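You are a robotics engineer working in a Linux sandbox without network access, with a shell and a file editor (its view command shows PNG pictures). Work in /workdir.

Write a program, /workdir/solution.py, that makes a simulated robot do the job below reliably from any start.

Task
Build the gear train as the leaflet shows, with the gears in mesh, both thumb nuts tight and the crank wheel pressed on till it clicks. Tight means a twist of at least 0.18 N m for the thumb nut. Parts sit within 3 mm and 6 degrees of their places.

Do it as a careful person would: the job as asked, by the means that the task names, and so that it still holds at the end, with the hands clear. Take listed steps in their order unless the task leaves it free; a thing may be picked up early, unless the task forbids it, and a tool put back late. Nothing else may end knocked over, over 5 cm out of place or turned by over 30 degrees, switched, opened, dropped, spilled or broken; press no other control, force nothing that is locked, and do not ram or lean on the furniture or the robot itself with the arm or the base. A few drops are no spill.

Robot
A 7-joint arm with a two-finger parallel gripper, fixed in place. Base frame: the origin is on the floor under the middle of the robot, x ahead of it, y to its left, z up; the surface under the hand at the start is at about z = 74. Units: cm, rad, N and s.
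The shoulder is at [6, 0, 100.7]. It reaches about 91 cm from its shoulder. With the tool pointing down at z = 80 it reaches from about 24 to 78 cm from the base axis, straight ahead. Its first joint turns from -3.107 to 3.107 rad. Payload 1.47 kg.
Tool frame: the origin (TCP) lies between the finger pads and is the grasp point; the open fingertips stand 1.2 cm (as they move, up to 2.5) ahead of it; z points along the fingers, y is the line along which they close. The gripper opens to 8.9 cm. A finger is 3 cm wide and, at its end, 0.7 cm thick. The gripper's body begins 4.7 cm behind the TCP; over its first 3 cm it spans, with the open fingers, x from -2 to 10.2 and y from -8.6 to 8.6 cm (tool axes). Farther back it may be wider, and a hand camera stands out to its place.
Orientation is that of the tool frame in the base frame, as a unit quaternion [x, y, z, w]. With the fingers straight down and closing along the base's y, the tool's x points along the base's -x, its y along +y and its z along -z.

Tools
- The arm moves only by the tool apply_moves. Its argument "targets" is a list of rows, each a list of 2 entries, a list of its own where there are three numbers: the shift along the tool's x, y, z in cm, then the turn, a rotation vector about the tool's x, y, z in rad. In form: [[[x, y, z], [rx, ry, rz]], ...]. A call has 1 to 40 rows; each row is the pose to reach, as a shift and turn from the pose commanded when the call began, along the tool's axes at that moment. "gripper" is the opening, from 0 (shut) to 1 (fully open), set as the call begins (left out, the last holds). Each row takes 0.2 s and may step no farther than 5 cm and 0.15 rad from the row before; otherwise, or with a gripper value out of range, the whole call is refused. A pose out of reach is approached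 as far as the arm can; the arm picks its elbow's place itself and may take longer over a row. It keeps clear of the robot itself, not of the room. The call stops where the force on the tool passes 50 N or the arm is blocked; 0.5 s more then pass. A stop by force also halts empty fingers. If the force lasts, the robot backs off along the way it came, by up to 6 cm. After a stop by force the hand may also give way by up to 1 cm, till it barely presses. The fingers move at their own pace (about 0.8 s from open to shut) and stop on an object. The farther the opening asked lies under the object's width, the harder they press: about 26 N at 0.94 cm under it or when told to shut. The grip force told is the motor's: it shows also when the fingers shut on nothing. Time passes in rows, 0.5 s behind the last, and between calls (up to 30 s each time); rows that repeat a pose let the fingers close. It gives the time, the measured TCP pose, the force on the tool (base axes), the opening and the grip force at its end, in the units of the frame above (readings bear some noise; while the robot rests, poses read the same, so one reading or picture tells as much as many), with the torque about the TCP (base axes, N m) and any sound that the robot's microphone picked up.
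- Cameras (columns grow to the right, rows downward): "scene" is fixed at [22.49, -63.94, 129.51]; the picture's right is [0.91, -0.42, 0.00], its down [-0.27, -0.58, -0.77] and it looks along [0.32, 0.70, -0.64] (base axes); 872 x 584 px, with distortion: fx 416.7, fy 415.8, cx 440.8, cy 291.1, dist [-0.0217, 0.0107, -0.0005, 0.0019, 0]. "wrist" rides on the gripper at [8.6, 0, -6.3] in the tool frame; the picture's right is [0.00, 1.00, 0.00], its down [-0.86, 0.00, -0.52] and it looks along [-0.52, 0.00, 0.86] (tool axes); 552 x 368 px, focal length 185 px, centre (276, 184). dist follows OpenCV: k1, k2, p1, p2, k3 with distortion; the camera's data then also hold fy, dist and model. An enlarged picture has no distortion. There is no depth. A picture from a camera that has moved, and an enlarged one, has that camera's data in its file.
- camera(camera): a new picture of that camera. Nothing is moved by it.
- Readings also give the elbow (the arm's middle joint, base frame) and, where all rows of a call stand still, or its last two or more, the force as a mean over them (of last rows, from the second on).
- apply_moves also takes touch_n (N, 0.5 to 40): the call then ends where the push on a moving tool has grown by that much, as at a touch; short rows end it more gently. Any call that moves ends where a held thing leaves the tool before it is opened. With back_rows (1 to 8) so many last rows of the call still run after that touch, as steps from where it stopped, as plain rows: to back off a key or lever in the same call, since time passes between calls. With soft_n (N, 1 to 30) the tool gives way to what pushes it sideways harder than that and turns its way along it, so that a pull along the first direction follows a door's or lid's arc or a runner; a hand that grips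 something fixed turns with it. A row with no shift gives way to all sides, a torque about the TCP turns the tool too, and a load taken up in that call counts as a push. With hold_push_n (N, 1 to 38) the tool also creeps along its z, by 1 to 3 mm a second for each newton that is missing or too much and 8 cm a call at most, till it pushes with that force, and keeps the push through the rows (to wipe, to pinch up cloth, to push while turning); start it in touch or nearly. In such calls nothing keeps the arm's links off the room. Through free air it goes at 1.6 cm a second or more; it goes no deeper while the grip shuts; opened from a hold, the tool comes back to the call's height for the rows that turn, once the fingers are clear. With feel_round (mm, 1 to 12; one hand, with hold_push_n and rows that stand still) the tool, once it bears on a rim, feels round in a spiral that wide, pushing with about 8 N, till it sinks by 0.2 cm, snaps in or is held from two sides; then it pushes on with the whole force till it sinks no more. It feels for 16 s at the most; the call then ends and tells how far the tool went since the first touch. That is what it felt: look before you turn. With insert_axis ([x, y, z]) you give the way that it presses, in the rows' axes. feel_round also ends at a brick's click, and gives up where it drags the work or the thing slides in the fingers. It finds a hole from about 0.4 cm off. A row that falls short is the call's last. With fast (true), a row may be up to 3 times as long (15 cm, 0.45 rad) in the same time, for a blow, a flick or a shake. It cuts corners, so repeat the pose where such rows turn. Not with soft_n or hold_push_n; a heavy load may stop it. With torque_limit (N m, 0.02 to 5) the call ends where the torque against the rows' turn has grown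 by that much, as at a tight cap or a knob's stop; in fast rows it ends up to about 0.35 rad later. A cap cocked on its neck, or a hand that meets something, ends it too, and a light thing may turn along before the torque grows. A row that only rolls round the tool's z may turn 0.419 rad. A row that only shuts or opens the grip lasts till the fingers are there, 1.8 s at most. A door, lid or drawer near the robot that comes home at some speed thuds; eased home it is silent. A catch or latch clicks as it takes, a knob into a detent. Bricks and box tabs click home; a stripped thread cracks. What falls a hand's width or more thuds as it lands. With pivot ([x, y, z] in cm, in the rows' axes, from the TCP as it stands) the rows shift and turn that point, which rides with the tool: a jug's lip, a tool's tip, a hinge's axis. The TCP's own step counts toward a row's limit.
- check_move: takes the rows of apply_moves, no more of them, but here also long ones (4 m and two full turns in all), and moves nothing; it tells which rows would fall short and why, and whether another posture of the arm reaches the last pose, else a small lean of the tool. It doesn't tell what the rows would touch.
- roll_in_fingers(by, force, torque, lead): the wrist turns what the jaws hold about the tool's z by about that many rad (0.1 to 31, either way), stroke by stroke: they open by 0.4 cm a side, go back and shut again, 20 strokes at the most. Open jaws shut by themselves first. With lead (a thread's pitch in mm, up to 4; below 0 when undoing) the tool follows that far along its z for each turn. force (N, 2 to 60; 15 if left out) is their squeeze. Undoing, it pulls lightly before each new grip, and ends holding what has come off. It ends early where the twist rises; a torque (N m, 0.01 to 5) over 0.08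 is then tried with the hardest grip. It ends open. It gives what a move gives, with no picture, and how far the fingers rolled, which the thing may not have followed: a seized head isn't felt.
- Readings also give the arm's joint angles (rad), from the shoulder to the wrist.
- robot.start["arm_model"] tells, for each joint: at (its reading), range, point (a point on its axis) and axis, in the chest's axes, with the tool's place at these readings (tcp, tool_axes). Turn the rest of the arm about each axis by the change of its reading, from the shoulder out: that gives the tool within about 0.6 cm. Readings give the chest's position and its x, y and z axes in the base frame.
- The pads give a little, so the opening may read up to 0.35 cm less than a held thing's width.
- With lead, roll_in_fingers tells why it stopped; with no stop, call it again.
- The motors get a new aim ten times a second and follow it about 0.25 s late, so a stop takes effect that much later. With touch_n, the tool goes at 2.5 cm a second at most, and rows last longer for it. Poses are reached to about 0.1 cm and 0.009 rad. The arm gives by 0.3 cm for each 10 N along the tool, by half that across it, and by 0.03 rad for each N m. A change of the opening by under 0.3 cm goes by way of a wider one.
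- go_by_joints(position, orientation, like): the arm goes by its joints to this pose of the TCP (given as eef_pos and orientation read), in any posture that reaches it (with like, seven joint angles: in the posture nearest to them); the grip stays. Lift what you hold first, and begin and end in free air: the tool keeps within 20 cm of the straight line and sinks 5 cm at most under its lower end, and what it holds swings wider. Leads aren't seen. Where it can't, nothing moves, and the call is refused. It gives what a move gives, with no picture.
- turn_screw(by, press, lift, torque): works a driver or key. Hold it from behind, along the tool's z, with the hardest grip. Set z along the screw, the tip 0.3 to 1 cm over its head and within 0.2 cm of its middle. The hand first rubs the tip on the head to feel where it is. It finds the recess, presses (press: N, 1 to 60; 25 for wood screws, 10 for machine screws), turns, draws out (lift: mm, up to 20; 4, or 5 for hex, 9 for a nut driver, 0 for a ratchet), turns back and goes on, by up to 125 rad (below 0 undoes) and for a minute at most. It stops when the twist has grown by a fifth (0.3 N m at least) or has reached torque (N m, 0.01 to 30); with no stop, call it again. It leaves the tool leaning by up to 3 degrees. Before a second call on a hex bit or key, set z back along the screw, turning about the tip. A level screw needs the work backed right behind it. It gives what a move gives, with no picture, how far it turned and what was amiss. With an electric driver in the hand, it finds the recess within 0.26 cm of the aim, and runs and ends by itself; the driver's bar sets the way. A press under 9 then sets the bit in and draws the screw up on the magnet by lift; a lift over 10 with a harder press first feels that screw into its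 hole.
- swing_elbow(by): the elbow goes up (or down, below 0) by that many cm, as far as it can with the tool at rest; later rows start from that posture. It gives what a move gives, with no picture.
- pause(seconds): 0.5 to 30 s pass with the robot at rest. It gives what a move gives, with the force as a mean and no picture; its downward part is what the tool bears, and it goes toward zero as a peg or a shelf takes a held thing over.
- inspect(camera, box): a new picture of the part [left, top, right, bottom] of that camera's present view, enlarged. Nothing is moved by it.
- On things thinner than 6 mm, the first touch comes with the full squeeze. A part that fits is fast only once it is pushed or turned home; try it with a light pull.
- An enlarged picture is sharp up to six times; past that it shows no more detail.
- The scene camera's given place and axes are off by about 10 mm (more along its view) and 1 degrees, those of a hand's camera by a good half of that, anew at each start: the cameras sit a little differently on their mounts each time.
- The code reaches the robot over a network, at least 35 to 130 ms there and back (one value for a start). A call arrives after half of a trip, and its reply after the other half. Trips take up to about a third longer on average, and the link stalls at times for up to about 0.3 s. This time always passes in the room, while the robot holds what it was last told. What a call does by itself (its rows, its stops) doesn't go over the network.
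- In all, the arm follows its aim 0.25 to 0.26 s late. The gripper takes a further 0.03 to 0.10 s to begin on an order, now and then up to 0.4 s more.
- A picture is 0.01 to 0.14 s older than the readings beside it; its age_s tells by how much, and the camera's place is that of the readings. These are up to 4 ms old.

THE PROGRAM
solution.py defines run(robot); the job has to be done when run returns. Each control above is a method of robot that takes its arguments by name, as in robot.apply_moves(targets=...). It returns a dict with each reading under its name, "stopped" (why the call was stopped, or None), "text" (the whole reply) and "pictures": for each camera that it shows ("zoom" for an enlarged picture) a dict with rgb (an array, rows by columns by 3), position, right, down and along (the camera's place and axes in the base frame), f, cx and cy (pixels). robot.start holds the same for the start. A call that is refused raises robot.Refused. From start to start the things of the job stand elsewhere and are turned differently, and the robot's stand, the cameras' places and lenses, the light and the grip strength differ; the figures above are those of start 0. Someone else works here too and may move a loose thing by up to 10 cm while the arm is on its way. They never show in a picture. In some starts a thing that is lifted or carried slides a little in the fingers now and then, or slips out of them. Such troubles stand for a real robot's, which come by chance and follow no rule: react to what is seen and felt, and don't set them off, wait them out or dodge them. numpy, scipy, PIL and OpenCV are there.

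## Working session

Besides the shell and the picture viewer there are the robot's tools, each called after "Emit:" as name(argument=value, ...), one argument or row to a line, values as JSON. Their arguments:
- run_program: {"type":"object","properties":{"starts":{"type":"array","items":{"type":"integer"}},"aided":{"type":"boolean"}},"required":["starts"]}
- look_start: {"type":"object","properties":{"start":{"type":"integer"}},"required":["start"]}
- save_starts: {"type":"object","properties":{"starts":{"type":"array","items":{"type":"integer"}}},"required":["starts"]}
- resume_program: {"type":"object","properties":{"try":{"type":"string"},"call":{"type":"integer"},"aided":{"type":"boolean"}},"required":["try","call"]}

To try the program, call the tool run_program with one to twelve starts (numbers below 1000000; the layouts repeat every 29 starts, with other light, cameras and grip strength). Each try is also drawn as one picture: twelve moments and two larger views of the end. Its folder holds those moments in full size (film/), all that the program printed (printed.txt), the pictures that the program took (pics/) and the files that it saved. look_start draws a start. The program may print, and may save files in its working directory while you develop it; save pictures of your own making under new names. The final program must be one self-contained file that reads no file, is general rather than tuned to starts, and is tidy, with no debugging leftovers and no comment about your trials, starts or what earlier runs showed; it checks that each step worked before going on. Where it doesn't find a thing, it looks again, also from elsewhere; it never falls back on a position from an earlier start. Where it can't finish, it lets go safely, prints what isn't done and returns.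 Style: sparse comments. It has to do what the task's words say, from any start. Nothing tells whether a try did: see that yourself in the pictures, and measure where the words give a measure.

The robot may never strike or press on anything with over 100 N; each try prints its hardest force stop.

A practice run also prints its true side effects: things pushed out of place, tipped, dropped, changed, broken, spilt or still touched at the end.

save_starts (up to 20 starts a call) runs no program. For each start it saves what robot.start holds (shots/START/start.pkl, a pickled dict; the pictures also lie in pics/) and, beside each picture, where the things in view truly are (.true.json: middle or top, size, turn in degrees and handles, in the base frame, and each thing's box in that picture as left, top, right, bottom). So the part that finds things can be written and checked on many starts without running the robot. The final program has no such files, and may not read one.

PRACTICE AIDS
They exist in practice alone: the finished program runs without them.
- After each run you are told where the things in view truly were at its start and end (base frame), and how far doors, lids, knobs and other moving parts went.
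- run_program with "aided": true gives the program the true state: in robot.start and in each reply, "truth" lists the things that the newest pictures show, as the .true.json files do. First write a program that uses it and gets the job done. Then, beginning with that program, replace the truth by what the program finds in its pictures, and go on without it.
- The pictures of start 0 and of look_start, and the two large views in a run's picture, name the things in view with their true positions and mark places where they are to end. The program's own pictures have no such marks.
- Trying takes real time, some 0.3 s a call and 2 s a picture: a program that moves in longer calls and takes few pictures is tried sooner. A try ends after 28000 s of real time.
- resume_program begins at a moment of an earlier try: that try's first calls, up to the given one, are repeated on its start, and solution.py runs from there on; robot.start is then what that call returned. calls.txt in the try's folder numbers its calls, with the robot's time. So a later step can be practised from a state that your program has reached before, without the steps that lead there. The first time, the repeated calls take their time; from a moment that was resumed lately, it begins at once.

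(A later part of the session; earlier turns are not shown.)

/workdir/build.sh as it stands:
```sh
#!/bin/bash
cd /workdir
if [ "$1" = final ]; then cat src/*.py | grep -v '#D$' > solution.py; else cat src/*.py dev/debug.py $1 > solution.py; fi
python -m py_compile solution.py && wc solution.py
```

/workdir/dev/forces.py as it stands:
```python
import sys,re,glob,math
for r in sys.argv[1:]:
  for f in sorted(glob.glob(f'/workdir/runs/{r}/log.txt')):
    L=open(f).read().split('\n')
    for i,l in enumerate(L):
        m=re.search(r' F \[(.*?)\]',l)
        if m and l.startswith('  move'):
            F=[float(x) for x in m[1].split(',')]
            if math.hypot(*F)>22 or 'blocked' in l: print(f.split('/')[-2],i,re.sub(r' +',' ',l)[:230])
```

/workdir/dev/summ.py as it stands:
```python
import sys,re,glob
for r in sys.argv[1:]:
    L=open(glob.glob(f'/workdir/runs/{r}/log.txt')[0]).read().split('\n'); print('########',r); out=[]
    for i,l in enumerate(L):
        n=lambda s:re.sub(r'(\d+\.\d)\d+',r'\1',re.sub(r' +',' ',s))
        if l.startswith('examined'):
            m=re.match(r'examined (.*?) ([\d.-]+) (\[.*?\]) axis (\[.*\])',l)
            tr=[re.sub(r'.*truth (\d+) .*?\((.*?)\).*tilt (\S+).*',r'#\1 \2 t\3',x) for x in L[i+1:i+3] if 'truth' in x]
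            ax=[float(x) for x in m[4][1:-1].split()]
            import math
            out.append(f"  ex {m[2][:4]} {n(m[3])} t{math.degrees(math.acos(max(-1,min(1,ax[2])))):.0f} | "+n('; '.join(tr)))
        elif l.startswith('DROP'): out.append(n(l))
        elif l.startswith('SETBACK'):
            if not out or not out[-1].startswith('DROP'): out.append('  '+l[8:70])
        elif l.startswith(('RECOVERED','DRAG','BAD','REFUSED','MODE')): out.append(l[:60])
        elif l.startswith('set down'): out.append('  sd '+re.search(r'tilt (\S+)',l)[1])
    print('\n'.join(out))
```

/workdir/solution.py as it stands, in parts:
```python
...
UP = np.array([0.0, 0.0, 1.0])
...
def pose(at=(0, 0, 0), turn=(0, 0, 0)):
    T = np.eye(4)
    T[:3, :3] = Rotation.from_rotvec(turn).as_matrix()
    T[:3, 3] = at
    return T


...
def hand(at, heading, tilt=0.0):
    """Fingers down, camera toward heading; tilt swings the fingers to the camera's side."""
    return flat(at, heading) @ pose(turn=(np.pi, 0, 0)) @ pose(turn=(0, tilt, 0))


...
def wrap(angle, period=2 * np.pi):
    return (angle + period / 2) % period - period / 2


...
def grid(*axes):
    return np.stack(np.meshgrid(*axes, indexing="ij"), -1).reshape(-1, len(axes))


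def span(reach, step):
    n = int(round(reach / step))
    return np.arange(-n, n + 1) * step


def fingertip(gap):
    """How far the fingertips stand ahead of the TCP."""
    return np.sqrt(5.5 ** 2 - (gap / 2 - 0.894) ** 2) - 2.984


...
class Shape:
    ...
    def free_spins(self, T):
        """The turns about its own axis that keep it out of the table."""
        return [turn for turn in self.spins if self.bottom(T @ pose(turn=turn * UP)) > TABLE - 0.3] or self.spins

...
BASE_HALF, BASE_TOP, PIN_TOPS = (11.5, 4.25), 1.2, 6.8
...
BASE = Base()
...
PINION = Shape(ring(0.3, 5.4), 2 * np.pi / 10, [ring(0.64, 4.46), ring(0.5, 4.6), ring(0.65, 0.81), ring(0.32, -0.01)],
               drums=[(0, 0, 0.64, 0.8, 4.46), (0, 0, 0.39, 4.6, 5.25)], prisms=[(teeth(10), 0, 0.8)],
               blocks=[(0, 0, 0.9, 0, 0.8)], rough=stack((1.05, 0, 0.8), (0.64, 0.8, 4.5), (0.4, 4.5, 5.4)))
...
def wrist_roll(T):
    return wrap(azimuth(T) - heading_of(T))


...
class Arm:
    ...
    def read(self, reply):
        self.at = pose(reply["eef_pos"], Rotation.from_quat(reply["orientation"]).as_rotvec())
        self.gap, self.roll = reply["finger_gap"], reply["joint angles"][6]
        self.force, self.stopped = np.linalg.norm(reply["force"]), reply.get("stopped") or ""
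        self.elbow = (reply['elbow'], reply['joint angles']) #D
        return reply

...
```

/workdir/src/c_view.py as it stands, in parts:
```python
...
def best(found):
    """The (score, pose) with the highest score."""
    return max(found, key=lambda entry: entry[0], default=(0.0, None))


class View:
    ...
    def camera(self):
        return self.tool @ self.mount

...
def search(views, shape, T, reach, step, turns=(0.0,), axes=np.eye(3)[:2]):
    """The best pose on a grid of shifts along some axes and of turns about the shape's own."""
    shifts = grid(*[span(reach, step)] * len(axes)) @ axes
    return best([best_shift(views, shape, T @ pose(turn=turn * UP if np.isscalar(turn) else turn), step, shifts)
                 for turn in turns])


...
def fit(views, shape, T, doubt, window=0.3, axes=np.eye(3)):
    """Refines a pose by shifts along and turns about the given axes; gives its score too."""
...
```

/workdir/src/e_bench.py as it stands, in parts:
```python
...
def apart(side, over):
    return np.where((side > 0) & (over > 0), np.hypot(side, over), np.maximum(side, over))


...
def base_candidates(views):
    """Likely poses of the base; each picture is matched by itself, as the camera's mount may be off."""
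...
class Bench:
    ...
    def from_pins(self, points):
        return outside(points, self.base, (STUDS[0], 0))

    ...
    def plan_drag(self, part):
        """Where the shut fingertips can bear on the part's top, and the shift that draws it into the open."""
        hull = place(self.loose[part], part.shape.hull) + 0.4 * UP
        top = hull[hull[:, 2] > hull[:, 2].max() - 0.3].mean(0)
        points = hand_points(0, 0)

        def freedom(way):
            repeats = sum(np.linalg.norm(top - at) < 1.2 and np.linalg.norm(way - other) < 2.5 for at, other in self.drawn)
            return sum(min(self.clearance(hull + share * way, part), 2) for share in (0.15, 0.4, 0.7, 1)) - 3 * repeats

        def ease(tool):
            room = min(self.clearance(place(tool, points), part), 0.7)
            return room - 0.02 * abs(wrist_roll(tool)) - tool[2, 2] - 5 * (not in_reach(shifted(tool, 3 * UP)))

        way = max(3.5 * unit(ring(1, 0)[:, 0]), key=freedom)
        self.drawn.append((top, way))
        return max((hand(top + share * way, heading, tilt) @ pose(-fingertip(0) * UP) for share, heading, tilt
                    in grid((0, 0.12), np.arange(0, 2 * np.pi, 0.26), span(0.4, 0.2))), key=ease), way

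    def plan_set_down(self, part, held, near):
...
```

Emit:
run_program(
  starts=[3,2],
  aided=true,
)

```text
start 3: the program ran to its end; ended at 511 s after 234 calls; force stops 0; side effects: none; picture: runs/023_start3/film.png
truly, at the start (base frame, cm): short spacer middle [40.5, 12.3, 74.5], turned -125.0 degrees; long spacer middle [70.8, -15.7, 74.9], turned -60.0 degrees; drive pinion middle [72.1, -10.4, 76.7], turned -89.0 degrees; yellow double gear middle [53.1, 17.2, 75.3], turned -88.0 degrees; red double gear middle [73.7, 0.1, 74.9], turned 153.0 degrees; blue output gear middle [68.9, 17.2, 75.0], turned -85.0 degrees; bridge plate middle [63.3, -40.7, 74.8], turned 4.0 degrees; thumb nut middle [73.3, -21.7, 74.7], turned -111.0 degrees; thumb nut middle [40.9, -12.0, 74.7], turned 1.0 degrees; crank wheel middle [68.5, -31.3, 75.9], turned -154.0 degrees; gear train base middle [58.0, -12.0, 77.3], turned -90.0 degrees; gear tray middle [61.0, 13.0, 74.6], turned -90.0 degrees
truly, at the end (base frame, cm): short spacer middle [40.5, 12.3, 74.5], turned -125.0 degrees; long spacer middle [70.8, -15.7, 74.9], turned -60.0 degrees; drive pinion middle [72.1, -10.4, 76.7], turned -89.0 degrees; yellow double gear middle [53.1, 17.2, 75.3], turned -88.0 degrees; red double gear middle [45.5, -3.2, 74.9], turned 148.0 degrees; blue output gear middle [68.9, 17.2, 75.0], turned -85.0 degrees; bridge plate middle [63.3, -40.7, 74.8], turned 4.0 degrees; thumb nut middle [45.5, -20.8, 74.7], turned -69.0 degrees; thumb nut middle [40.9, -12.0, 74.7], turned 1.0 degrees; crank wheel middle [68.5, -31.3, 75.9], turned -154.0 degrees; gear train base middle [58.0, -12.0, 77.3], turned -90.0 degrees; fittings tray middle [62.9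, -35.7, 74.6], turned -85.0 degrees; gear tray middle [61.0, 13.0, 74.6], turned -90.0 degrees; gear train leaflet middle [89.4, -13.0, 87.3], turned -91.0 degrees
Built, but the crank wheel was not heard to click.

start 2: the program ran to its end; ended at 546 s after 264 calls; force stops 0; side effects: none; picture: runs/023_start2/film.png
truly, at the start (base frame, cm): short spacer middle [72.9, -1.3, 74.5], turned 150.0 degrees; long spacer middle [36.8, 6.4, 74.9], turned -139.0 degrees; drive pinion middle [40.9, 5.6, 76.7], turned -132.0 degrees; yellow double gear middle [53.1, 22.2, 75.3], turned -88.0 degrees; red double gear middle [42.1, 20.0, 74.9], turned -143.0 degrees; blue output gear middle [68.9, 22.2, 75.0], turned -85.0 degrees; bridge plate middle [54.7, -37.3, 74.8], turned 1.0 degrees; thumb nut middle [73.5, -6.7, 74.7], turned -131.0 degrees; thumb nut middle [71.5, 3.3, 74.7], turned -49.0 degrees; crank wheel middle [73.9, -18.3, 75.5], turned 171.0 degrees; fittings tray middle [54.6, -32.3, 74.6], turned -89.0 degrees
truly, at the end (base frame, cm): short spacer middle [72.9, -1.3, 74.5], turned 150.0 degrees; long spacer middle [36.8, 6.4, 74.9], turned -139.0 degrees; drive pinion middle [40.9, 5.6, 76.7], turned -132.0 degrees; yellow double gear middle [53.1, 22.2, 75.3], turned -88.0 degrees; red double gear middle [42.1, 20.0, 74.9], turned -143.0 degrees; blue output gear middle [68.9, 22.2, 75.0], turned -85.0 degrees; bridge plate middle [54.7, -37.3, 74.8], turned 1.0 degrees; thumb nut middle [45.0, -5.0, 74.7], turned -88.0 degrees; thumb nut middle [44.9, -15.0, 74.7], turned -117.0 degrees; crank wheel middle [70.1, -14.9, 75.5], turned -120.0 degrees; gear train base middle [58.0, -7.0, 77.3], turned -90.0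 degrees; fittings tray middle [54.6, -32.3, 74.6], turned -89.0 degrees; gear tray middle [61.0, 18.0, 74.6], turned -90.0 degrees
Built, but the crank wheel was not heard to click.
```

```bash
cd /workdir/dev; python summ.py 023_start3 023_start2 | cut -c1-120; grep -hE "^(stage)" ../runs/023_start*/log.txt | cut -c1-170; python forces.py '023*' | head
```

```text
######## 023_start3
  ex 0.66 [76.7 -0.0 73.9] t0 | #26 76.8 -0.1 74.9 t0
DRAG red double gear [76.268 -0.099 78.597] [-3.381 -0.906  
  red double gear dragged
  ex 0.30 [78.3 0.2 77.4] t71 | #29 71.4 -4.1 74.9 t0
  ex 0.00 [79.2 0.1 0. ] t0 | #32 71.4 -4.1 74.9 t0
  ex 0.74 [71.3 -4.0 73.9] t0 | #53 71.4 -4.1 74.9 t0
  sd 0.000
RECOVERED red double gear
  ex 0.75 [45.4 -3.2 74.0] t0 | #58 45.5 -3.2 74.9 t0
  ex 0.81 [ 78.8 -21.9 74.1] t20 | #61 78.6 -21.9 74.9 t20; #61 40.9 -12.0 74.7 t0
DRAG first thumb nut [ 77.922 -21.918  78.465] [-3.5  0.   0
  first thumb nut dragged
  ex 0.30 [ 78.3 -21.9 74.6] t17 | #64 78.7 -22.0 74.9 t23; #64 40.9 -12.0 74.7 t0
  ex 0.77 [ 78.9 -22.1 74.2] t26 | #67 78.7 -22.0 74.9 t23; #67 40.9 -12.0 74.7 t0
  sd 0.450
  first thumb nut it had to be stood up
  ex 0.96 [ 45.5 -20.8 74.0 ] t0 | #72 45.5 -20.9 74.7 t0; #72 40.9 -12.0 74.7 t0
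  sd 0.000
RECOVERED first thumb nut
  ex 0.96 [ 45.4 -20.8 73.9] t0 | #77 45.5 -20.8 74.7 t0; #77 40.9 -12.0 74.7 t0
######## 023_start2
  ex 0.89 [ 77.3 -18.4 73.9] t0 | #26 77.3 -18.5 75.5 t0
DRAG crank wheel [ 75.049 -18.096  79.724] [-3.5  0.   0. ]
  crank wheel dragged
  ex 0.78 [ 76.9 -18.4 73.9 ] t0 | #29 77.0 -18.4 75.5 t0
  sd -0.100
RECOVERED crank wheel
  ex 0.87 [ 70.1 -14.9 73.9] t0 | #34 70.1 -14.9 75.5 t0
  ex 0.87 [78.3 -6.7 74.0] t0 | #37 78.4 -6.8 74.7 t0; #37 71.5 3.3 74.7 t0
DRAG first thumb nut [77.594 -7.117 78.176] [-3.5  0.   0. ]
  first thumb nut dragged
  ex 0.27 [77.6 -7.0 74.8] t4 | #40 78.4 -6.8 74.7 t0; #40 71.5 3.3 74.7 t0
  ex 0.88 [78.3 -6.8 74.0 ] t0 | #61 78.4 -6.8 74.7 t0; #61 71.5 3.3 74.7 t0
  sd -0.050
RECOVERED first thumb nut
  ex 0.96 [44.9 -4.9 74.0] t0 | #66 45.0 -5.0 74.7 t0; #66 71.5 3.3 74.7 t0
  ex 0.90 [78.5 3.3 73.9 ] t0 | #69 45.0 -5.0 74.7 t0; #69 78.6 3.3 74.7 t0
DRAG second thumb nut [77.796  3.658 78.176] [-3.5  0.   0. 
  second thumb nut dragged
  ex 0.30 [77.8 3.0 74.8] t4 | #72 45.0 -5.0 74.7 t0; #72 78.5 3.4 74.7 t0
  ex 0.91 [78.5 3.3 73.9] t0 | #75 45.0 -5.0 74.7 t0; #75 78.5 3.4 74.7 t0
  sd -0.050
RECOVERED second thumb nut
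  ex 0.96 [ 44.9 -15.0 73.9] t0 | #80 45.0 -5.0 74.7 t0; #80 44.9 -15.0 74.7 t0
stage crank wheel 3.989
stage first thumb nut 5.097
stage second thumb nut 7.147
stage red double gear 3.676
stage first thumb nut 5.190
```

```bash
cd /workdir; python - <<'EOF'
def sub(f,a,b,n=1):
    s=open(f).read(); assert s.count(a)==n,(f,a,s.count(a)); open(f,'w').write(s.replace(a,b))
sub('src/e_bench.py','''        return max((hand(top + share * way, heading, tilt) @ pose(-fingertip(0) * UP) for share, heading, tilt
                    in grid((0, 0.12), np.arange(0, 2 * np.pi, 0.26), span(0.4, 0.2))), key=ease), way
''','''        tools = [hand(top + share * way, heading, tilt) @ pose((-1.2 * np.sign(tilt), 0, -fingertip(0)))
                 for share, heading, tilt in grid((0, 0.12), np.arange(0, 2 * np.pi, 0.26), span(0.4, 0.2))]
        return max(tools, key=ease), way
''')
EOF
./build.sh final; awk 'length>120{print FNR": "$0}' solution.py
```

```text
 1460  8856 70267 solution.py
544:     found = [search(views, shape, T, 0.2 + 0.4 * long, 0.1 + 0.05 * long, shape.free_spins(T), np.eye(3)) for T in starts]
573:         length = (np.abs(crest) - 3 * known.clip(0)).clip(0) * np.linalg.norm(points - view.camera[:3, 3], axis=1) / view.f
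838:         gaps = [apart(outside(points, self.base, BASE_HALF), z - BASE_TOP), apart(self.from_pins(points) - 0.3, z - 6.4)]
895:         return abs(tint) > 0.3 and abs(wrap(np.angle(tint, deg=True) - part.hue, 360)) < 20 + 20 * (part.shape is PINION)
922:                 found.append((score + 0.3, search(views, shape, T, 1.8, 0.15, shape.spins)[1] if shape is PINION else T))
943:         """The hand's pose and opening that best take the part so that it can be stood upright, and the room they have."""
987:             repeats = sum(np.linalg.norm(top - at) < 1.2 and np.linalg.norm(way - other) < 2.5 for at, other in self.drawn)
1019:                     effort = 0.03 * np.linalg.norm((tool - near)[:2, 3]) + 0.2 * abs(wrist_roll(tool) - wrist_roll(near))
1087:             score, base = best(fit(views, BASE, T, (1, 1, 0, 0, 0, 0.1), 0.5) for T in [bench.base, *base_candidates(views)])
```

```bash
cd /workdir; python - <<'EOF'
def sub(f,a,b,n=1):
    s=open(f).read(); assert s.count(a)==n,(f,a,s.count(a)); open(f,'w').write(s.replace(a,b))
sub('src/c_view.py','''0.1 + 0.05 * long, shape.free_spins(T), np.eye(3)) for T in starts]''','''0.1 + 0.05 * long, shape.free_spins(T), np.eye(3))
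             for T in starts]''')
sub('src/c_view.py','''        length = (np.abs(crest) - 3 * known.clip(0)).clip(0) * np.linalg.norm(points - view.camera[:3, 3], axis=1) / view.f
''','''        distance = np.linalg.norm(points - view.camera[:3, 3], axis=1)
        length = (np.abs(crest) - 3 * known.clip(0)).clip(0) * distance / view.f
''')
sub('src/e_bench.py','''z - BASE_TOP), apart(self.from_pins(points) - 0.3, z - 6.4)]''','''z - BASE_TOP),
                apart(self.from_pins(points) - 0.3, z - 6.4)]''')
sub('src/e_bench.py','''        return abs(tint) > 0.3 and abs(wrap(np.angle(tint, deg=True) - part.hue, 360)) < 20 + 20 * (part.shape is PINION)
''','''        miss = abs(wrap(np.angle(tint, deg=True) - part.hue, 360))
        return abs(tint) > 0.3 and miss < (40 if part.shape is PINION else 20)
''')
sub('src/e_bench.py','''                found.append((score + 0.3, search(views, shape, T, 1.8, 0.15, shape.spins)[1] if shape is PINION else T))
''','''                if shape is PINION:
                    _, T = search(views, shape, T, 1.8, 0.15, shape.spins)
                found.append((score + 0.3, T))
''')
sub('src/e_bench.py','''"""The hand's pose and opening that best take the part so that it can be stood upright, and the room they have."""''','''"""The hand's pose and opening that best take the part to stand it upright, and the room they have."""''')
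sub('src/e_bench.py','''np.linalg.norm(way - other) < 2.5 for at, other in self.drawn)''','''np.linalg.norm(way - other) < 2.5
                          for at, other in self.drawn)''')
sub('src/e_bench.py','''                    effort = 0.03 * np.linalg.norm((tool - near)[:2, 3]) + 0.2 * abs(wrist_roll(tool) - wrist_roll(near))
''','''                    effort = 0.03 * np.linalg.norm((tool - near)[:2, 3])
                    effort += 0.2 * abs(wrist_roll(tool) - wrist_roll(near))
''')
sub('src/f_job.py','''            score, base = best(fit(views, BASE, T, (1, 1, 0, 0, 0, 0.1), 0.5) for T in [bench.base, *base_candidates(views)])
''','''            starts = [bench.base, *base_candidates(views)]
            score, base = best(fit(views, BASE, T, (1, 1, 0, 0, 0, 0.1), 0.5) for T in starts)
''')
EOF
./build.sh final; awk 'length>120{print FNR": "$0}' solution.py; python - <<'EOF'
import ast,re
src=open('/workdir/solution.py').read(); t=ast.parse(src)
names=set()
for n in ast.walk(t):
    if isinstance(n,(ast.FunctionDef,ast.ClassDef)): names.add(n.name)
    if isinstance(n,ast.Attribute) and isinstance(n.ctx,ast.Store): names.add(n.attr)
for n in t.body:
    if isinstance(n,ast.Assign):
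        for x in ast.walk(n.targets[0]):
            if isinstance(x,ast.Name): names.add(x.id)
print('used once:',[k for k in names if len(re.findall(r'\b'+k+r'\b',src))<2])
print([l for l in src.split('\n') if re.search(r'\b(log|note|keep)\(',l) and 'np.log' not in l])
print(re.findall(r'\n\n\n\n',src))
EOF
grep -n "#" solution.py
```

```text
 1469  8865 70454 solution.py
used once: ['__post_init__']
[]
[]
80:# Shapes. An edge is a short segment, given as its middle and its direction times its length.
238:    width: float        # between the fingers
240:    waist: float        # height of what the pads hold, over its foot
241:    topple: float       # the lean from which it still falls back upright
242:    along: float        # its place on the base's row of pins
243:    entry: float        # height of its foot over the table as it meets the pin
244:    seat: float         # and when it has come to rest there
245:    hue: float = None   # degrees, for the coloured parts
246:    dark: bool = None   # for the spacers
272:# Pictures and the fitting of shapes to them.
583:# The arm.
712:# What is known of the things on the table.
813:        self.trays = {}     # tray: its pose
814:        self.loose = {}     # part: its pose
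815:        self.built = {}     # part: its pose on the base
816:        self.lain = []      # places where things have been seen to lie
817:        self.missed = []    # poses of the hand at which a grip has failed
818:        self.drawn = []     # places from which a part has been dragged, and which way
1032:# The job.
1042:        self.held = None        # pose of the part in the tool's frame
1043:        self.last = None        # where the part was last known to be
1044:        self.doubtful = []      # places already tried on a poor likeness
1045:        self.examined = False   # whether the part's pose comes from close looks
1046:        self.searched = False   # whether any part has had to be searched for
1049:    # Looking.
1217:    # Handling.
1335:    # Assembling.
```

Emit:
run_program(
  starts=[15,16,17,18,19,20,21],
)

```text
start 15: the program ran to its end; ended at 843 s after 293 calls; force stops 0; side effects: none; picture: runs/024_start15/film.png
truly, at the start (base frame, cm): short spacer middle [61.9, 7.6, 74.5], turned 122.0 degrees; long spacer middle [68.8, 5.4, 74.9], turned -63.0 degrees; drive pinion middle [75.6, 0.7, 76.7], turned 174.0 degrees; yellow double gear middle [38.9, 15.9, 74.9], turned 25.0 degrees; red double gear middle [43.1, 2.0, 74.9], turned 160.0 degrees; blue output gear middle [68.9, 22.2, 75.0], turned -85.0 degrees; bridge plate middle [61.1, -36.9, 74.8], turned -7.0 degrees; thumb nut middle [44.6, -16.9, 74.7], turned -167.0 degrees; thumb nut middle [69.9, -21.8, 74.7], turned -119.0 degrees; crank wheel middle [75.5, -15.6, 75.5], turned -119.0 degrees; gear tray middle [61.0, 18.0, 74.6], turned -90.0 degrees; gear train base middle [58.0, -7.0, 77.3], turned -90.0 degrees
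truly, at the end (base frame, cm): drive pinion middle [57.9, -1.6, 78.1], turned 173.0 degrees; yellow double gear middle [58.0, -5.2, 76.3], turned 21.0 degrees; red double gear middle [58.0, -8.8, 77.2], turned 154.0 degrees; blue output gear middle [58.0, -12.4, 77.9], turned 0.0 degrees; bridge plate middle [58.0, -6.9, 79.0], turned -90.0 degrees; thumb nut middle [58.0, 2.6, 80.1], turned 168.0 degrees; thumb nut middle [58.0, -16.6, 80.1], turned -130.0 degrees; crank wheel middle [57.9, -1.6, 81.5], turned -119.0 degrees; gear train base middle [58.0, -7.0, 77.3], turned -90.0 degrees; gear tray middle [61.0, 18.0, 74.6], turned -90.0 degrees; gear train leaflet middle [90.0, -7.0, 87.3], turned -90.0 degrees; fittings tray middle [61.7, -32.0, 74.6], turned -97.0 degrees
The gear train is built.

start 16: the program ran to its end; ended at 742 s after 284 calls; force stops 0; side effects: none; picture: runs/024_start16/film.png
truly, at the start (base frame, cm): short spacer middle [42.5, 18.4, 74.5], turned -82.0 degrees; long spacer middle [45.4, 3.7, 74.9], turned 47.0 degrees; drive pinion middle [76.6, 11.4, 76.7], turned 114.0 degrees; yellow double gear middle [53.1, 27.2, 75.3], turned -88.0 degrees; red double gear middle [61.0, 27.2, 75.3], turned -90.0 degrees; blue output gear middle [68.9, 27.2, 75.0], turned -85.0 degrees; bridge plate middle [62.0, -32.0, 74.8], turned -1.0 degrees; thumb nut middle [49.7, -16.2, 74.7], turned -25.0 degrees; thumb nut middle [59.7, -23.0, 75.1], turned -94.0 degrees; crank wheel middle [72.6, -10.7, 75.5], turned 137.0 degrees; fittings tray middle [62.0, -27.0, 74.6], turned -90.0 degrees
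truly, at the end (base frame, cm): drive pinion middle [58.0, 3.4, 78.1], turned 148.0 degrees; yellow double gear middle [58.0, -0.2, 76.3], turned 2.0 degrees; red double gear middle [58.0, -3.8, 77.2], turned -55.0 degrees; blue output gear middle [58.0, -7.4, 77.9], turned 12.0 degrees; bridge plate middle [58.0, -2.0, 79.0], turned -90.0 degrees; thumb nut middle [58.0, -11.6, 80.1], turned -56.0 degrees; thumb nut middle [57.9, 7.6, 80.1], turned -115.0 degrees; crank wheel middle [58.0, 3.4, 81.5], turned 137.0 degrees; gear train base middle [58.0, -2.0, 77.3], turned -90.0 degrees; gear tray middle [61.0, 23.0, 74.6], turned -90.0 degrees; gear train leaflet middle [90.0, -2.0, 87.3], turned -90.0 degrees; fittings tray middle [62.0, -27.0, 74.6], turned -90.0 degrees
The gear train is built.

start 17: the program ran to its end; ended at 847 s after 351 calls; force stops 1, the hardest at 50 N; side effects: none; picture: runs/024_start17/film.png
truly, at the start (base frame, cm): short spacer middle [58.0, 23.0, 74.9], turned -91.0 degrees; long spacer middle [80.8, 17.6, 74.9], turned 99.0 degrees; drive pinion middle [70.5, 23.0, 77.1], turned -94.0 degrees; yellow double gear middle [46.2, 15.0, 74.9], turned 60.0 degrees; red double gear middle [46.5, 33.3, 74.9], turned 19.0 degrees; blue output gear middle [73.9, 32.2, 75.0], turned -85.0 degrees; bridge plate middle [65.6, -27.2, 74.8], turned -1.0 degrees; thumb nut middle [55.5, -11.2, 74.7], turned 67.0 degrees; thumb nut middle [77.8, -5.3, 74.7], turned 145.0 degrees; crank wheel middle [76.9, 10.1, 75.5], turned -168.0 degrees; gear train base middle [63.0, 3.0, 77.3], turned -90.0 degrees; gear tray middle [66.0, 28.0, 74.6], turned -90.0 degrees
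truly, at the end (base frame, cm): drive pinion middle [63.0, 8.4, 78.1], turned -102.0 degrees; yellow double gear middle [63.0, 4.7, 76.3], turned 59.0 degrees; red double gear middle [63.0, 1.2, 77.2], turned 23.0 degrees; blue output gear middle [63.0, -2.4, 77.9], turned -5.0 degrees; bridge plate middle [63.1, 3.0, 79.0], turned -90.0 degrees; thumb nut middle [63.0, 12.6, 80.1], turned 44.0 degrees; thumb nut middle [63.0, -6.6, 80.1], turned 72.0 degrees; crank wheel middle [63.0, 8.4, 81.5], turned -138.0 degrees; gear train base middle [63.0, 3.0, 77.3], turned -90.0 degrees; gear tray middle [66.0, 28.0, 74.6], turned -90.0 degrees; gear train leaflet middle [95.0, 3.0, 87.3], turned -90.0 degrees; fittings tray middle [65.7, -22.2, 74.6], turned -91.0 degrees
The gear train is built.

start 18: the program ran to its end; ended at 1001 s after 435 calls; force stops 0; side effects: none; picture: runs/024_start18/film.png
truly, at the start (base frame, cm): short spacer middle [44.1, 3.8, 74.5], turned 102.0 degrees; long spacer middle [48.4, 12.9, 74.9], turned 163.0 degrees; drive pinion middle [45.8, 25.0, 76.7], turned 106.0 degrees; yellow double gear middle [38.6, 22.7, 74.9], turned 91.0 degrees; red double gear middle [75.1, 10.8, 74.9], turned 8.0 degrees; blue output gear middle [68.9, 27.2, 75.0], turned -85.0 degrees; bridge plate middle [62.0, -32.0, 74.8], turned -1.0 degrees; thumb nut middle [40.7, -6.6, 74.7], turned -92.0 degrees; thumb nut middle [74.2, -4.0, 74.7], turned 72.0 degrees; crank wheel middle [72.3, -13.6, 75.5], turned 35.0 degrees; gear train base middle [58.0, -2.0, 77.3], turned -90.0 degrees; gear tray middle [61.0, 23.0, 74.6], turned -90.0 degrees
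truly, at the end (base frame, cm): drive pinion middle [58.0, 3.4, 78.1], turned 104.0 degrees; yellow double gear middle [58.0, -0.3, 76.3], turned 92.0 degrees; red double gear middle [58.0, -3.8, 77.2], turned 10.0 degrees; blue output gear middle [58.0, -7.4, 77.9], turned -174.0 degrees; bridge plate middle [57.9, -2.1, 79.0], turned -90.0 degrees; thumb nut middle [58.0, 7.6, 80.1], turned -114.0 degrees; thumb nut middle [58.0, -11.6, 80.1], turned 61.0 degrees; crank wheel middle [58.0, 3.4, 81.5], turned 33.0 degrees; gear train base middle [58.0, -2.0, 77.3], turned -90.0 degrees; gear tray middle [61.0, 23.0, 74.6], turned -90.0 degrees; gear train leaflet middle [90.0, -2.0, 87.3], turned -90.0 degrees; fittings tray middle [62.0, -27.0, 74.6], turned -90.0 degrees
The gear train is built.

start 19: the program ran to its end; ended at 1161 s after 388 calls; force stops 0; side effects: none; picture: runs/024_start19/film.png
truly, at the start (base frame, cm): short spacer middle [47.7, 18.5, 74.5], turned -3.0 degrees; long spacer middle [45.8, 35.5, 74.9], turned -90.0 degrees; drive pinion middle [70.6, 9.3, 76.7], turned -125.0 degrees; yellow double gear middle [42.1, 9.4, 74.9], turned 85.0 degrees; red double gear middle [61.0, 27.2, 75.3], turned -90.0 degrees; blue output gear middle [68.9, 27.2, 75.0], turned -85.0 degrees; bridge plate middle [62.0, -32.0, 74.8], turned -1.0 degrees; thumb nut middle [76.6, -13.6, 74.7], turned 23.0 degrees; thumb nut middle [40.1, -10.4, 74.7], turned -119.0 degrees; crank wheel middle [75.2, -4.2, 75.5], turned 21.0 degrees; gear train base middle [58.0, -2.0, 77.3], turned -90.0 degrees
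truly, at the end (base frame, cm): drive pinion middle [57.9, 3.3, 78.1], turned -125.0 degrees; yellow double gear middle [57.9, -0.3, 76.3], turned 82.0 degrees; red double gear middle [58.0, -3.8, 77.2], turned -43.0 degrees; blue output gear middle [58.0, -7.4, 77.9], turned 180.0 degrees; bridge plate middle [57.9, -2.0, 79.0], turned -90.0 degrees; thumb nut middle [57.9, 7.5, 80.1], turned 55.0 degrees; thumb nut middle [58.0, -11.7, 80.1], turned -143.0 degrees; crank wheel middle [57.9, 3.3, 81.5], turned 20.0 degrees; gear train base middle [57.9, -2.1, 77.3], turned -90.0 degrees; gear tray middle [61.0, 23.0, 74.6], turned -90.0 degrees; gear train leaflet middle [90.0, -2.0, 87.3], turned -90.0 degrees; fittings tray middle [62.0, -27.0, 74.6], turned -90.0 degrees
The gear train is built.

start 20: the program ran to its end; ended at 781 s after 290 calls; force stops 0; side effects: none; picture: runs/024_start20/film.png
truly, at the start (base frame, cm): short spacer middle [77.0, 3.3, 74.5], turned -82.0 degrees; long spacer middle [75.3, -8.8, 74.9], turned -86.0 degrees; drive pinion middle [39.2, 1.4, 76.7], turned -105.0 degrees; yellow double gear middle [51.2, 16.7, 75.3], turned -89.0 degrees; red double gear middle [70.2, -2.4, 74.9], turned 84.0 degrees; blue output gear middle [67.0, 16.7, 75.0], turned -85.0 degrees; bridge plate middle [62.0, -42.1, 74.8], turned 7.0 degrees; thumb nut middle [52.3, -34.3, 75.1], turned -85.0 degrees; thumb nut middle [58.5, -33.5, 75.1], turned -86.0 degrees; crank wheel middle [66.7, -32.3, 75.9], turned -150.0 degrees; gear train base middle [58.0, -12.0, 77.3], turned -90.0 degrees; gear tray middle [59.0, 12.5, 74.6], turned -90.0 degrees
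truly, at the end (base frame, cm): drive pinion middle [58.0, -6.6, 78.1], turned -105.0 degrees; yellow double gear middle [57.9, -10.2, 76.3], turned 174.0 degrees; red double gear middle [58.0, -13.8, 77.2], turned 77.0 degrees; blue output gear middle [58.0, -17.4, 77.9], turned -171.0 degrees; bridge plate middle [58.0, -12.1, 79.0], turned -90.0 degrees; thumb nut middle [58.0, -2.4, 80.1], turned -103.0 degrees; thumb nut middle [57.9, -21.6, 80.1], turned -109.0 degrees; crank wheel middle [58.0, -6.6, 81.5], turned -150.0 degrees; gear train base middle [58.0, -12.0, 77.3], turned -90.0 degrees; gear tray middle [59.0, 12.5, 74.6], turned -90.0 degrees; gear train leaflet middle [90.0, -12.0, 87.3], turned -90.0 degrees; fittings tray middle [61.3, -37.1, 74.6], turned -82.0 degrees
The gear train is built.

start 21: the program ran to its end; ended at 957 s after 282 calls; force stops 0; side effects: none; picture: runs/024_start21/film.png
truly, at the start (base frame, cm): short spacer middle [43.5, 4.5, 74.5], turned -40.0 degrees; long spacer middle [73.0, 3.7, 74.9], turned -125.0 degrees; drive pinion middle [76.9, 7.3, 76.7], turned 81.0 degrees; yellow double gear middle [38.6, 16.6, 74.9], turned 7.0 degrees; red double gear middle [61.0, 27.2, 75.3], turned -90.0 degrees; blue output gear middle [68.9, 27.2, 75.0], turned -85.0 degrees; bridge plate middle [61.1, -32.0, 74.8], turned -1.0 degrees; thumb nut middle [52.7, -22.9, 75.1], turned -93.0 degrees; thumb nut middle [58.9, -22.9, 75.1], turned -95.0 degrees; crank wheel middle [73.5, -5.8, 75.5], turned 130.0 degrees; fittings tray middle [61.1, -27.0, 74.6], turned -90.0 degrees; gear train base middle [58.0, -2.0, 77.3], turned -90.0 degrees
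truly, at the end (base frame, cm): drive pinion middle [58.0, 3.3, 78.1], turned 100.0 degrees; yellow double gear middle [57.9, -0.3, 76.3], turned 6.0 degrees; red double gear middle [57.9, -3.9, 77.2], turned -57.0 degrees; blue output gear middle [57.9, -7.4, 77.9], turned 12.0 degrees; bridge plate middle [58.0, -2.0, 79.0], turned -90.0 degrees; thumb nut middle [57.9, 7.5, 80.1], turned -119.0 degrees; thumb nut middle [57.9, -11.7, 80.1], turned -123.0 degrees; crank wheel middle [58.0, 3.3, 81.5], turned 131.0 degrees; gear train base middle [57.9, -2.1, 77.3], turned -90.0 degrees; gear tray middle [61.0, 23.0, 74.6], turned -90.0 degrees; gear train leaflet middle [90.0, -2.0, 87.3], turned -90.0 degrees; fittings tray middle [61.1, -27.0, 74.6], turned -90.0 degrees
The gear train is built.
```

```bash
cd /workdir/runs/024_start17; ls . film | head -40; cat printed.txt; grep -v "apply_moves$\|inspect$\|go_by_joints$" calls.txt | head -30; ls pics | wc -l
```

```text
.:
calls.txt
film
film.png
pics
printed.txt
solution.py

film:
00_0s.png
01_28s.png
02_68s.png
03_98s.png
04_124s.png
05_163s.png
06_206s.png
07_266s.png
08_333s.png
09_417s.png
10_627s.png
11_847s.png
The gear train is built.
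288 493.4 s roll_in_fingers
289 552.6 s roll_in_fingers
290 595.4 s roll_in_fingers
291 610.3 s roll_in_fingers
317 706.0 s roll_in_fingers
318 765.5 s roll_in_fingers
319 790.0 s roll_in_fingers
320 802.5 s roll_in_fingers
200
```

View /workdir/runs/024_start17/film.png

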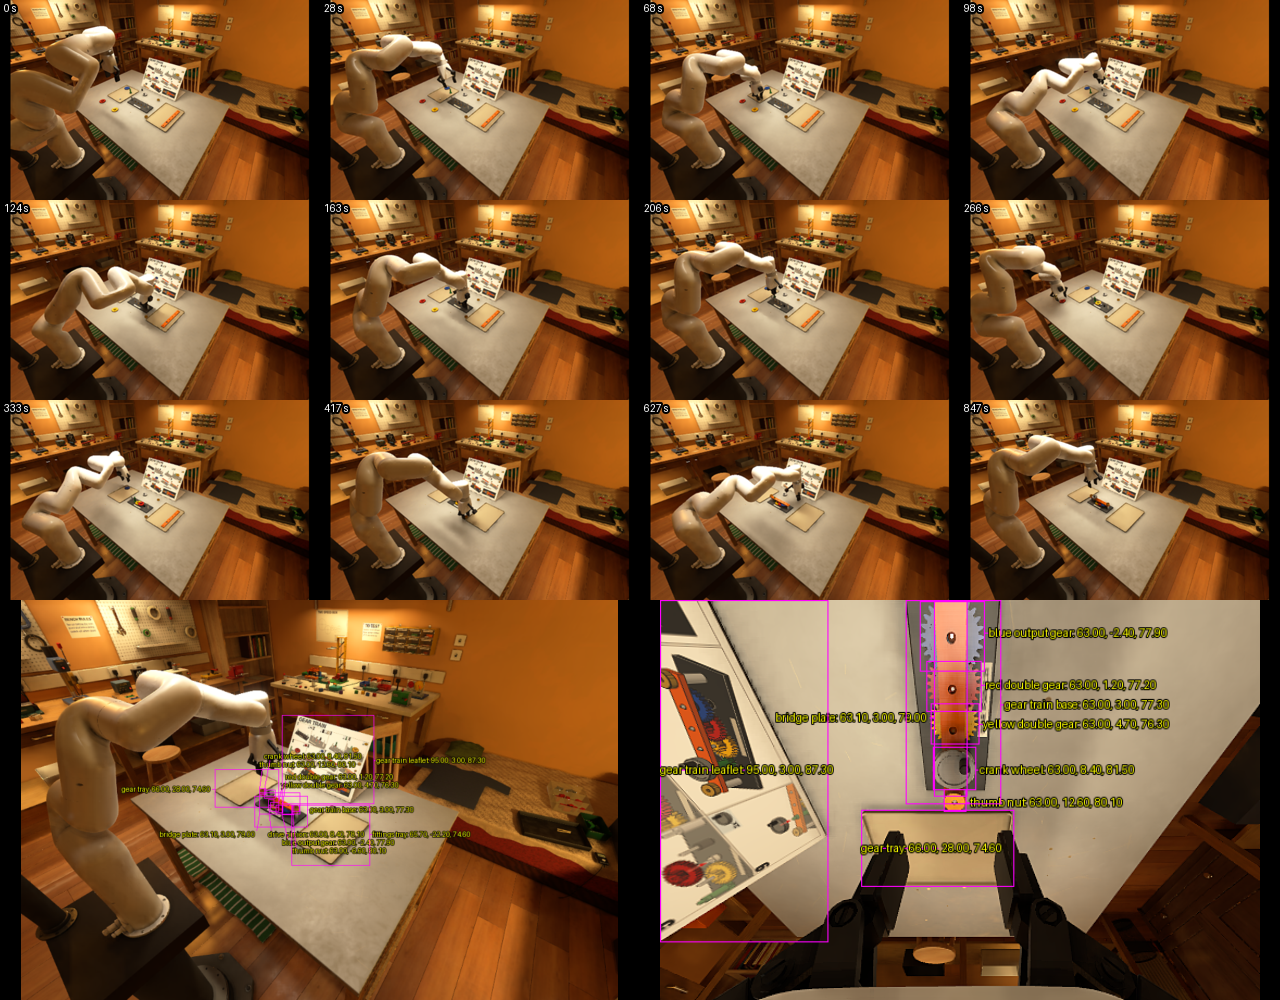

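```bash
cd /workdir; cp solution.py dev/final_024.py; ./build.sh; cat dev/forces.py; awk '{t=$2; if (NR>1 && t-p>6) print prev" -> "$0; p=t; prev=$0}' runs/024_start17/calls.txt | head -20
```

```text
 1536  9340 74800 solution.py
import sys,re,glob,math
for r in sys.argv[1:]:
  for f in sorted(glob.glob(f'/workdir/runs/{r}/log.txt')):
    L=open(f).read().split('\n')
    for i,l in enumerate(L):
        m=re.search(r' F \[(.*?)\]',l)
        if m and l.startswith('  move'):
            F=[float(x) for x in m[1].split(',')]
            if math.hypot(*F)>22 or 'blocked' in l: print(f.split('/')[-2],i,re.sub(r' +',' ',l)[:230])
8 4.2 s inspect -> 9 11.1 s go_by_joints
45 40.4 s inspect -> 46 60.6 s go_by_joints
60 76.7 s apply_moves -> 61 84.9 s apply_moves
86 115.9 s apply_moves -> 87 124.1 s apply_moves
102 143.6 s inspect -> 103 153.7 s go_by_joints
149 211.6 s apply_moves -> 150 218.9 s apply_moves
172 244.1 s apply_moves -> 173 252.3 s apply_moves
194 281.4 s apply_moves -> 195 288.3 s apply_moves
287 432.9 s apply_moves -> 288 493.4 s roll_in_fingers
288 493.4 s roll_in_fingers -> 289 552.6 s roll_in_fingers
289 552.6 s roll_in_fingers -> 290 595.4 s roll_in_fingers
290 595.4 s roll_in_fingers -> 291 610.3 s roll_in_fingers
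316 642.9 s apply_moves -> 317 706.0 s roll_in_fingers
317 706.0 s roll_in_fingers -> 318 765.5 s roll_in_fingers
318 765.5 s roll_in_fingers -> 319 790.0 s roll_in_fingers
319 790.0 s roll_in_fingers -> 320 802.5 s roll_in_fingers
```

Emit:
run_program(
  starts=[17,46],
  aided=true,
)

```text
start 17: the program ran to its end; ended at 746 s after 300 calls; force stops 0; side effects: none; picture: runs/025_start17/film.png
truly, at the start (base frame, cm): short spacer middle [58.0, 23.0, 74.9], turned -91.0 degrees; long spacer middle [80.8, 17.6, 74.9], turned 99.0 degrees; drive pinion middle [70.5, 23.0, 77.1], turned -94.0 degrees; yellow double gear middle [46.2, 15.0, 74.9], turned 60.0 degrees; red double gear middle [46.5, 33.3, 74.9], turned 19.0 degrees; blue output gear middle [73.9, 32.2, 75.0], turned -85.0 degrees; bridge plate middle [65.6, -27.2, 74.8], turned -1.0 degrees; thumb nut middle [55.5, -11.2, 74.7], turned 67.0 degrees; thumb nut middle [77.8, -5.3, 74.7], turned 145.0 degrees; crank wheel middle [76.9, 10.1, 75.5], turned -168.0 degrees; gear train base middle [63.0, 3.0, 77.3], turned -90.0 degrees; gear tray middle [66.0, 28.0, 74.6], turned -90.0 degrees
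truly, at the end (base frame, cm): drive pinion middle [63.0, 8.3, 78.1], turned -95.0 degrees; yellow double gear middle [63.0, 4.7, 76.3], turned 56.0 degrees; red double gear middle [63.0, 1.1, 77.2], turned 24.0 degrees; blue output gear middle [63.0, -2.4, 77.9], turned -7.0 degrees; bridge plate middle [62.9, 3.0, 79.0], turned -90.0 degrees; thumb nut middle [63.0, 12.5, 80.1], turned 44.0 degrees; thumb nut middle [63.0, -6.7, 80.1], turned 62.0 degrees; crank wheel middle [63.0, 8.3, 81.5], turned -139.0 degrees; gear train base middle [63.0, 2.9, 77.3], turned -90.0 degrees; gear tray middle [66.0, 28.0, 74.6], turned -90.0 degrees; gear train leaflet middle [95.0, 3.0, 87.3], turned -90.0 degrees; fittings tray middle [65.7, -22.2, 74.6], turned -91.0 degrees
The gear train is built.

start 46: the program ran to its end; ended at 1008 s after 422 calls; force stops 0; side effects: none; picture: runs/025_start46/film.png
truly, at the start (base frame, cm): short spacer middle [58.0, 23.0, 74.9], turned -91.0 degrees; long spacer middle [80.8, 17.6, 74.9], turned 99.0 degrees; drive pinion middle [70.5, 23.0, 77.1], turned -94.0 degrees; yellow double gear middle [46.2, 15.0, 74.9], turned 60.0 degrees; red double gear middle [46.5, 33.3, 74.9], turned 19.0 degrees; blue output gear middle [73.9, 32.2, 75.0], turned -85.0 degrees; bridge plate middle [65.6, -27.2, 74.8], turned -1.0 degrees; thumb nut middle [55.5, -11.2, 74.7], turned 67.0 degrees; thumb nut middle [77.8, -5.3, 74.7], turned 145.0 degrees; crank wheel middle [76.9, 10.1, 75.5], turned -168.0 degrees; gear train base middle [63.0, 3.0, 77.3], turned -90.0 degrees; gear tray middle [66.0, 28.0, 74.6], turned -90.0 degrees; fittings tray middle [65.7, -22.2, 74.6], turned -91.0 degrees
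truly, at the end (base frame, cm): drive pinion middle [62.9, 8.4, 78.1], turned -153.0 degrees; yellow double gear middle [62.9, 4.8, 76.3], turned 77.0 degrees; red double gear middle [62.9, 1.2, 77.2], turned 15.0 degrees; blue output gear middle [62.9, -2.4, 77.9], turned -15.0 degrees; bridge plate middle [62.8, 2.9, 79.0], turned -90.0 degrees; thumb nut middle [62.9, 12.6, 80.1], turned 48.0 degrees; thumb nut middle [62.9, -6.6, 80.1], turned 63.0 degrees; crank wheel middle [62.9, 8.4, 81.5], turned -140.0 degrees; gear train base middle [62.9, 3.0, 77.3], turned -90.0 degrees; gear tray middle [66.0, 28.0, 74.6], turned -90.0 degrees; gear train leaflet middle [95.0, 3.0, 87.3], turned -90.0 degrees; fittings tray middle [65.7, -22.2, 74.6], turned -91.0 degrees
The gear train is built.
```

```bash
cd /workdir; awk '$1>=195 && $1<=275{printf "%s:%s:%s ", $1,$2,substr($4,1,2)}' runs/024_start17/calls.txt; echo; python dev/forces.py '025*'; grep -c "out of reach" runs/025_*/log.txt; awk '/===== blue output gear 0/{f=1} /===== bridge/{f=0} f' runs/025_start17/log.txt | grep -v truth | cut -c1-230 | head -40; python dev/summ.py 025_start46
```

```text
195:288.3:ap 196:290.2:ap 197:291.4:ap 198:292.4:ap 199:292.5:in 200:292.8:in 201:295.5:ap 202:297.9:go 203:299.4:ap 204:299.5:in 205:301.8:ap 206:303.0:ap 207:303.1:in 208:305.5:ap 209:307.2:ap 210:308.6:ap 211:309.8:ap 212:311.1:ap 213:314.4:go 214:316.0:ap 215:316.1:in 216:318.9:go 217:319.9:ap 218:320.0:in 219:323.4:go 220:324.6:ap 221:324.7:in 222:329.0:go 223:330.8:ap 224:330.9:in 225:332.9:ap 226:334.1:ap 227:335.1:ap 228:335.2:in 229:337.6:ap 230:339.3:ap 231:340.8:ap 232:346.7:ap 233:346.8:in 234:347.0:in 235:348.4:ap 236:349.4:ap 237:350.4:ap 238:356.0:ap 239:357.0:ap 240:358.2:ap 241:359.2:ap 242:359.3:in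 243:359.5:in 244:360.9:ap 245:366.3:go 246:367.5:ap 247:367.6:in 248:368.8:ap 249:370.2:ap 250:371.2:ap 251:372.2:ap 252:372.3:in 253:374.7:ap 254:375.9:ap 255:377.5:ap 256:381.7:ap 257:385.7:ap 258:385.8:in 259:386.1:in 260:387.3:ap 261:388.3:ap 262:389.3:ap 263:394.5:ap 264:395.9:ap 265:397.1:ap 266:397.2:in 267:397.4:in 268:402.1:ap 269:405.9:go 270:406.9:ap 271:407.0:in 272:412.7:ap 273:413.9:ap 274:414.9:ap 275:415.0:in 
runs/025_start17/log.txt:0
runs/025_start46/log.txt:0
===== blue output gear 0
grip blue output gear [74.  32.4 74.4] 0.000 ([ 6.808  0.     0.    -0.5    0.15   1.4  ] back 0.639 room 0.737 cost 4.722)
  move [63.12  1.14 89.  ] 3 {} err [-0.13  0.07  0.03] [0. 0. 0.] F [-0.2, -0.5, 0.6] gap 6.2 t 235.8 
  move [72.92  31.812 85.   ] 4 {'gripper': np.float64(0.7640449438202248)} err [ 0.16  -0.002 -0.09 ] [ 0.001 -0.001  0.002] F [0.0, 0.6, -0.1] gap 6.79 t 239.8 
loose blue output gear 0.822 [73.948 32.165 74.4  ] 0.024 moved [-0.052 -0.235]
grip blue output gear [73.948 32.165 74.4  ] 0.000 ([6.459 0.    0.    0.    0.2   1.4  ] back 0.639 room 0.733 cost 4.363)
  move [73.508 32.087 85.   ] 4 {'gripper': np.float64(0.7640449438202248)} err [-0.158 -0.137 -0.02 ] [ 0.002 -0.001  0.001] F [0.1, 0.0, 0.2] gap 6.79 t 242.1 
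  move [73.508 32.087 79.005] 3 {} err [-0.078 -0.017  0.065] [-0.002  0.003  0.001] F [0.9, 0.2, 0.0] gap 6.79 t 243.3 
loose blue output gear 0.771 [73.926 32.162 74.4  ] 0.024 moved [-0.022 -0.003]
  move [73.486 32.084 77.005] 8 {'touch_n': 5} err [0.014 0.036 0.015] [-0.002  0.003  0.001] F [-0.3, 0.0, 0.2] gap 6.79 t 245.8 
  move [73.51  32.11  79.461] 4 {} err [ 0.11  -0.04  -0.001] [ 0. -0. -0.] F [-0.2, 0.8, 0.2] gap 5.39 t 249.1 
  move [63.    -2.853 84.561] 26 {} err [ 0.03  -0.167 -0.061] [ 0.002 -0.001  0.004] F [-0.8, 0.4, -0.2] gap 5.39 t 254.9 
base 0.865 [62.991  2.969 74.   ] 1.570 moved [-0.011  0.003]
held blue output gear firm 0.735 [-0.107  0.018  2.681] slid 0.734 [-0.102  0.018  2.678] pitch 0.002 was [-0.107 -0.     2.681] world [63.058 -2.597 81.851] 1.407
  move [62.96 -2.85 83.05] 2 {} err [-0.05  0.11 -0.05] [ 0.002 -0.001  0.005] F [0.0, 0.3, 0.2] gap 5.39 t 256.6 
  move [62.96 -2.85 83.05] 2 {} err [0.03 0.04 0.05] [ 0.003 -0.002 -0.003] F [-0.6, 0.4, 0.2] gap 5.39 t 257.6 
  move [62.99  -2.81  79.589] 25 {'touch_n': 8} err [ 0.02  -0.02   0.361] [ 0. -0. -0.] F [-0.9, 0.7, -0.2] gap 5.39 t 263.4 stopped in row 25: the force on the tool changed by as much as was asked; the commanded pose now lies on
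lowered blue output gear foot 3.301 seat 3.300 entry 5.900
  move [63.01 -2.83 83.95] 3 {} err [ 0.09 -0.14 -0.03] [ 0. -0. -0.] F [0.5, 0.7, -0.1] gap 6.19 t 265.6 
  move [63.1  -2.97 86.  ] 2 {} err [ 0.    0.06 -0.05] [ 0. -0. -0.] F [0.7, 0.0, 0.2] gap 6.19 t 266.6 
base 0.875 [62.988  3.016 74.   ] 1.573 moved [-0.002  0.048]
seated blue output gear 0.756 [-0.001 -0.043  0.093] 1.649
######## 025_start46
BAD GRIP 0.000
  red double gear the fingers did not get hold of it
  ex 0.00 [46.4 33. 0. ] t0 | #52 45.0 25.6 74.9 t0
  ex 0.75 [45.0 25.6 73.9] t0 | #73 45.0 25.6 74.9 t0
  blue output gear it has shifted in the fingers
  sd 0.200
  ex 0.80 [48.6 -2.3 73.9] t0 | #88 48.7 -2.3 74.6 t0
  ex 0.91 [ 55.4 -11.2 73.9 ] t0 | #103 55.5 -11.2 74.7 t0; #103 77.8 -5.3 74.7 t0
  ex 0.91 [77.8 -5.2 73.9] t0 | #112 62.9 12.6 80.1 t0; #112 77.8 -5.3 74.7 t0
```

```bash
cd /workdir/runs/024_start17; ls pics | sed -n '95,135p' | tr '\n' ' '; cat pics/$(ls pics | grep json | sed -n 50p)
```

```text
152_zoom.json 152_zoom.png 153_zoom.json 153_zoom.png 167_zoom.json 167_zoom.png 168_zoom.json 168_zoom.png 179_zoom.json 179_zoom.png 180_zoom.json 180_zoom.png 184_zoom.json 184_zoom.png 187_zoom.json 187_zoom.png 193_zoom.json 193_zoom.png 194_zoom.json 194_zoom.png 204_zoom.json 204_zoom.png 205_zoom.json 205_zoom.png 209_zoom.json 209_zoom.png 214_zoom.json 214_zoom.png 220_zoom.json 220_zoom.png 221_zoom.json 221_zoom.png 228_zoom.json 228_zoom.png 229_zoom.json 229_zoom.png 234_zoom.json 234_zoom.png 237_zoom.json 237_zoom.png 246_zoom.json {"position": [62.97, -0.12, 92.56], "right": [-1.0, 0.0055, 0.001], "down": [0.0052, 0.8543, 0.5197], "along": [0.002, 0.5197, -0.8543], "f": 299.0, "cx": 269.5, "cy": 251.8, "age_s": 0.119}
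```

```bash
cd /workdir/runs/024_start17; ls pics | grep png | sed -n '66,80p' | tr '\n' ' '; python - <<'EOF'
import cv2,numpy as np,glob
fs=sorted(glob.glob('pics/*.png'))
i=[k for k,f in enumerate(fs) if '228_' in f][0]
sel=fs[i+2:i+11]; print(sel)
ims=[cv2.imread(f) for f in sel]
cv2.imwrite('/workdir/dev/z1.png',np.vstack([np.hstack(ims[k:k+3]) for k in (0,3,6)]))
EOF
cat > /workdir/solution.py <<'EOF'
def run(robot):
    print(robot.start["text"])
EOF
```

```text
234_zoom.png 237_zoom.png 246_zoom.png 249_zoom.png 252_zoom.png 255_zoom.png 260_zoom.png 265_zoom.png 266_zoom.png 275_zoom.png 276_zoom.png 280_zoom.png 286_zoom.png 292_zoom.png 293_zoom.png ['pics/234_zoom.png', 'pics/237_zoom.png', 'pics/246_zoom.png', 'pics/249_zoom.png', 'pics/252_zoom.png', 'pics/255_zoom.png', 'pics/260_zoom.png', 'pics/265_zoom.png', 'pics/266_zoom.png']
```

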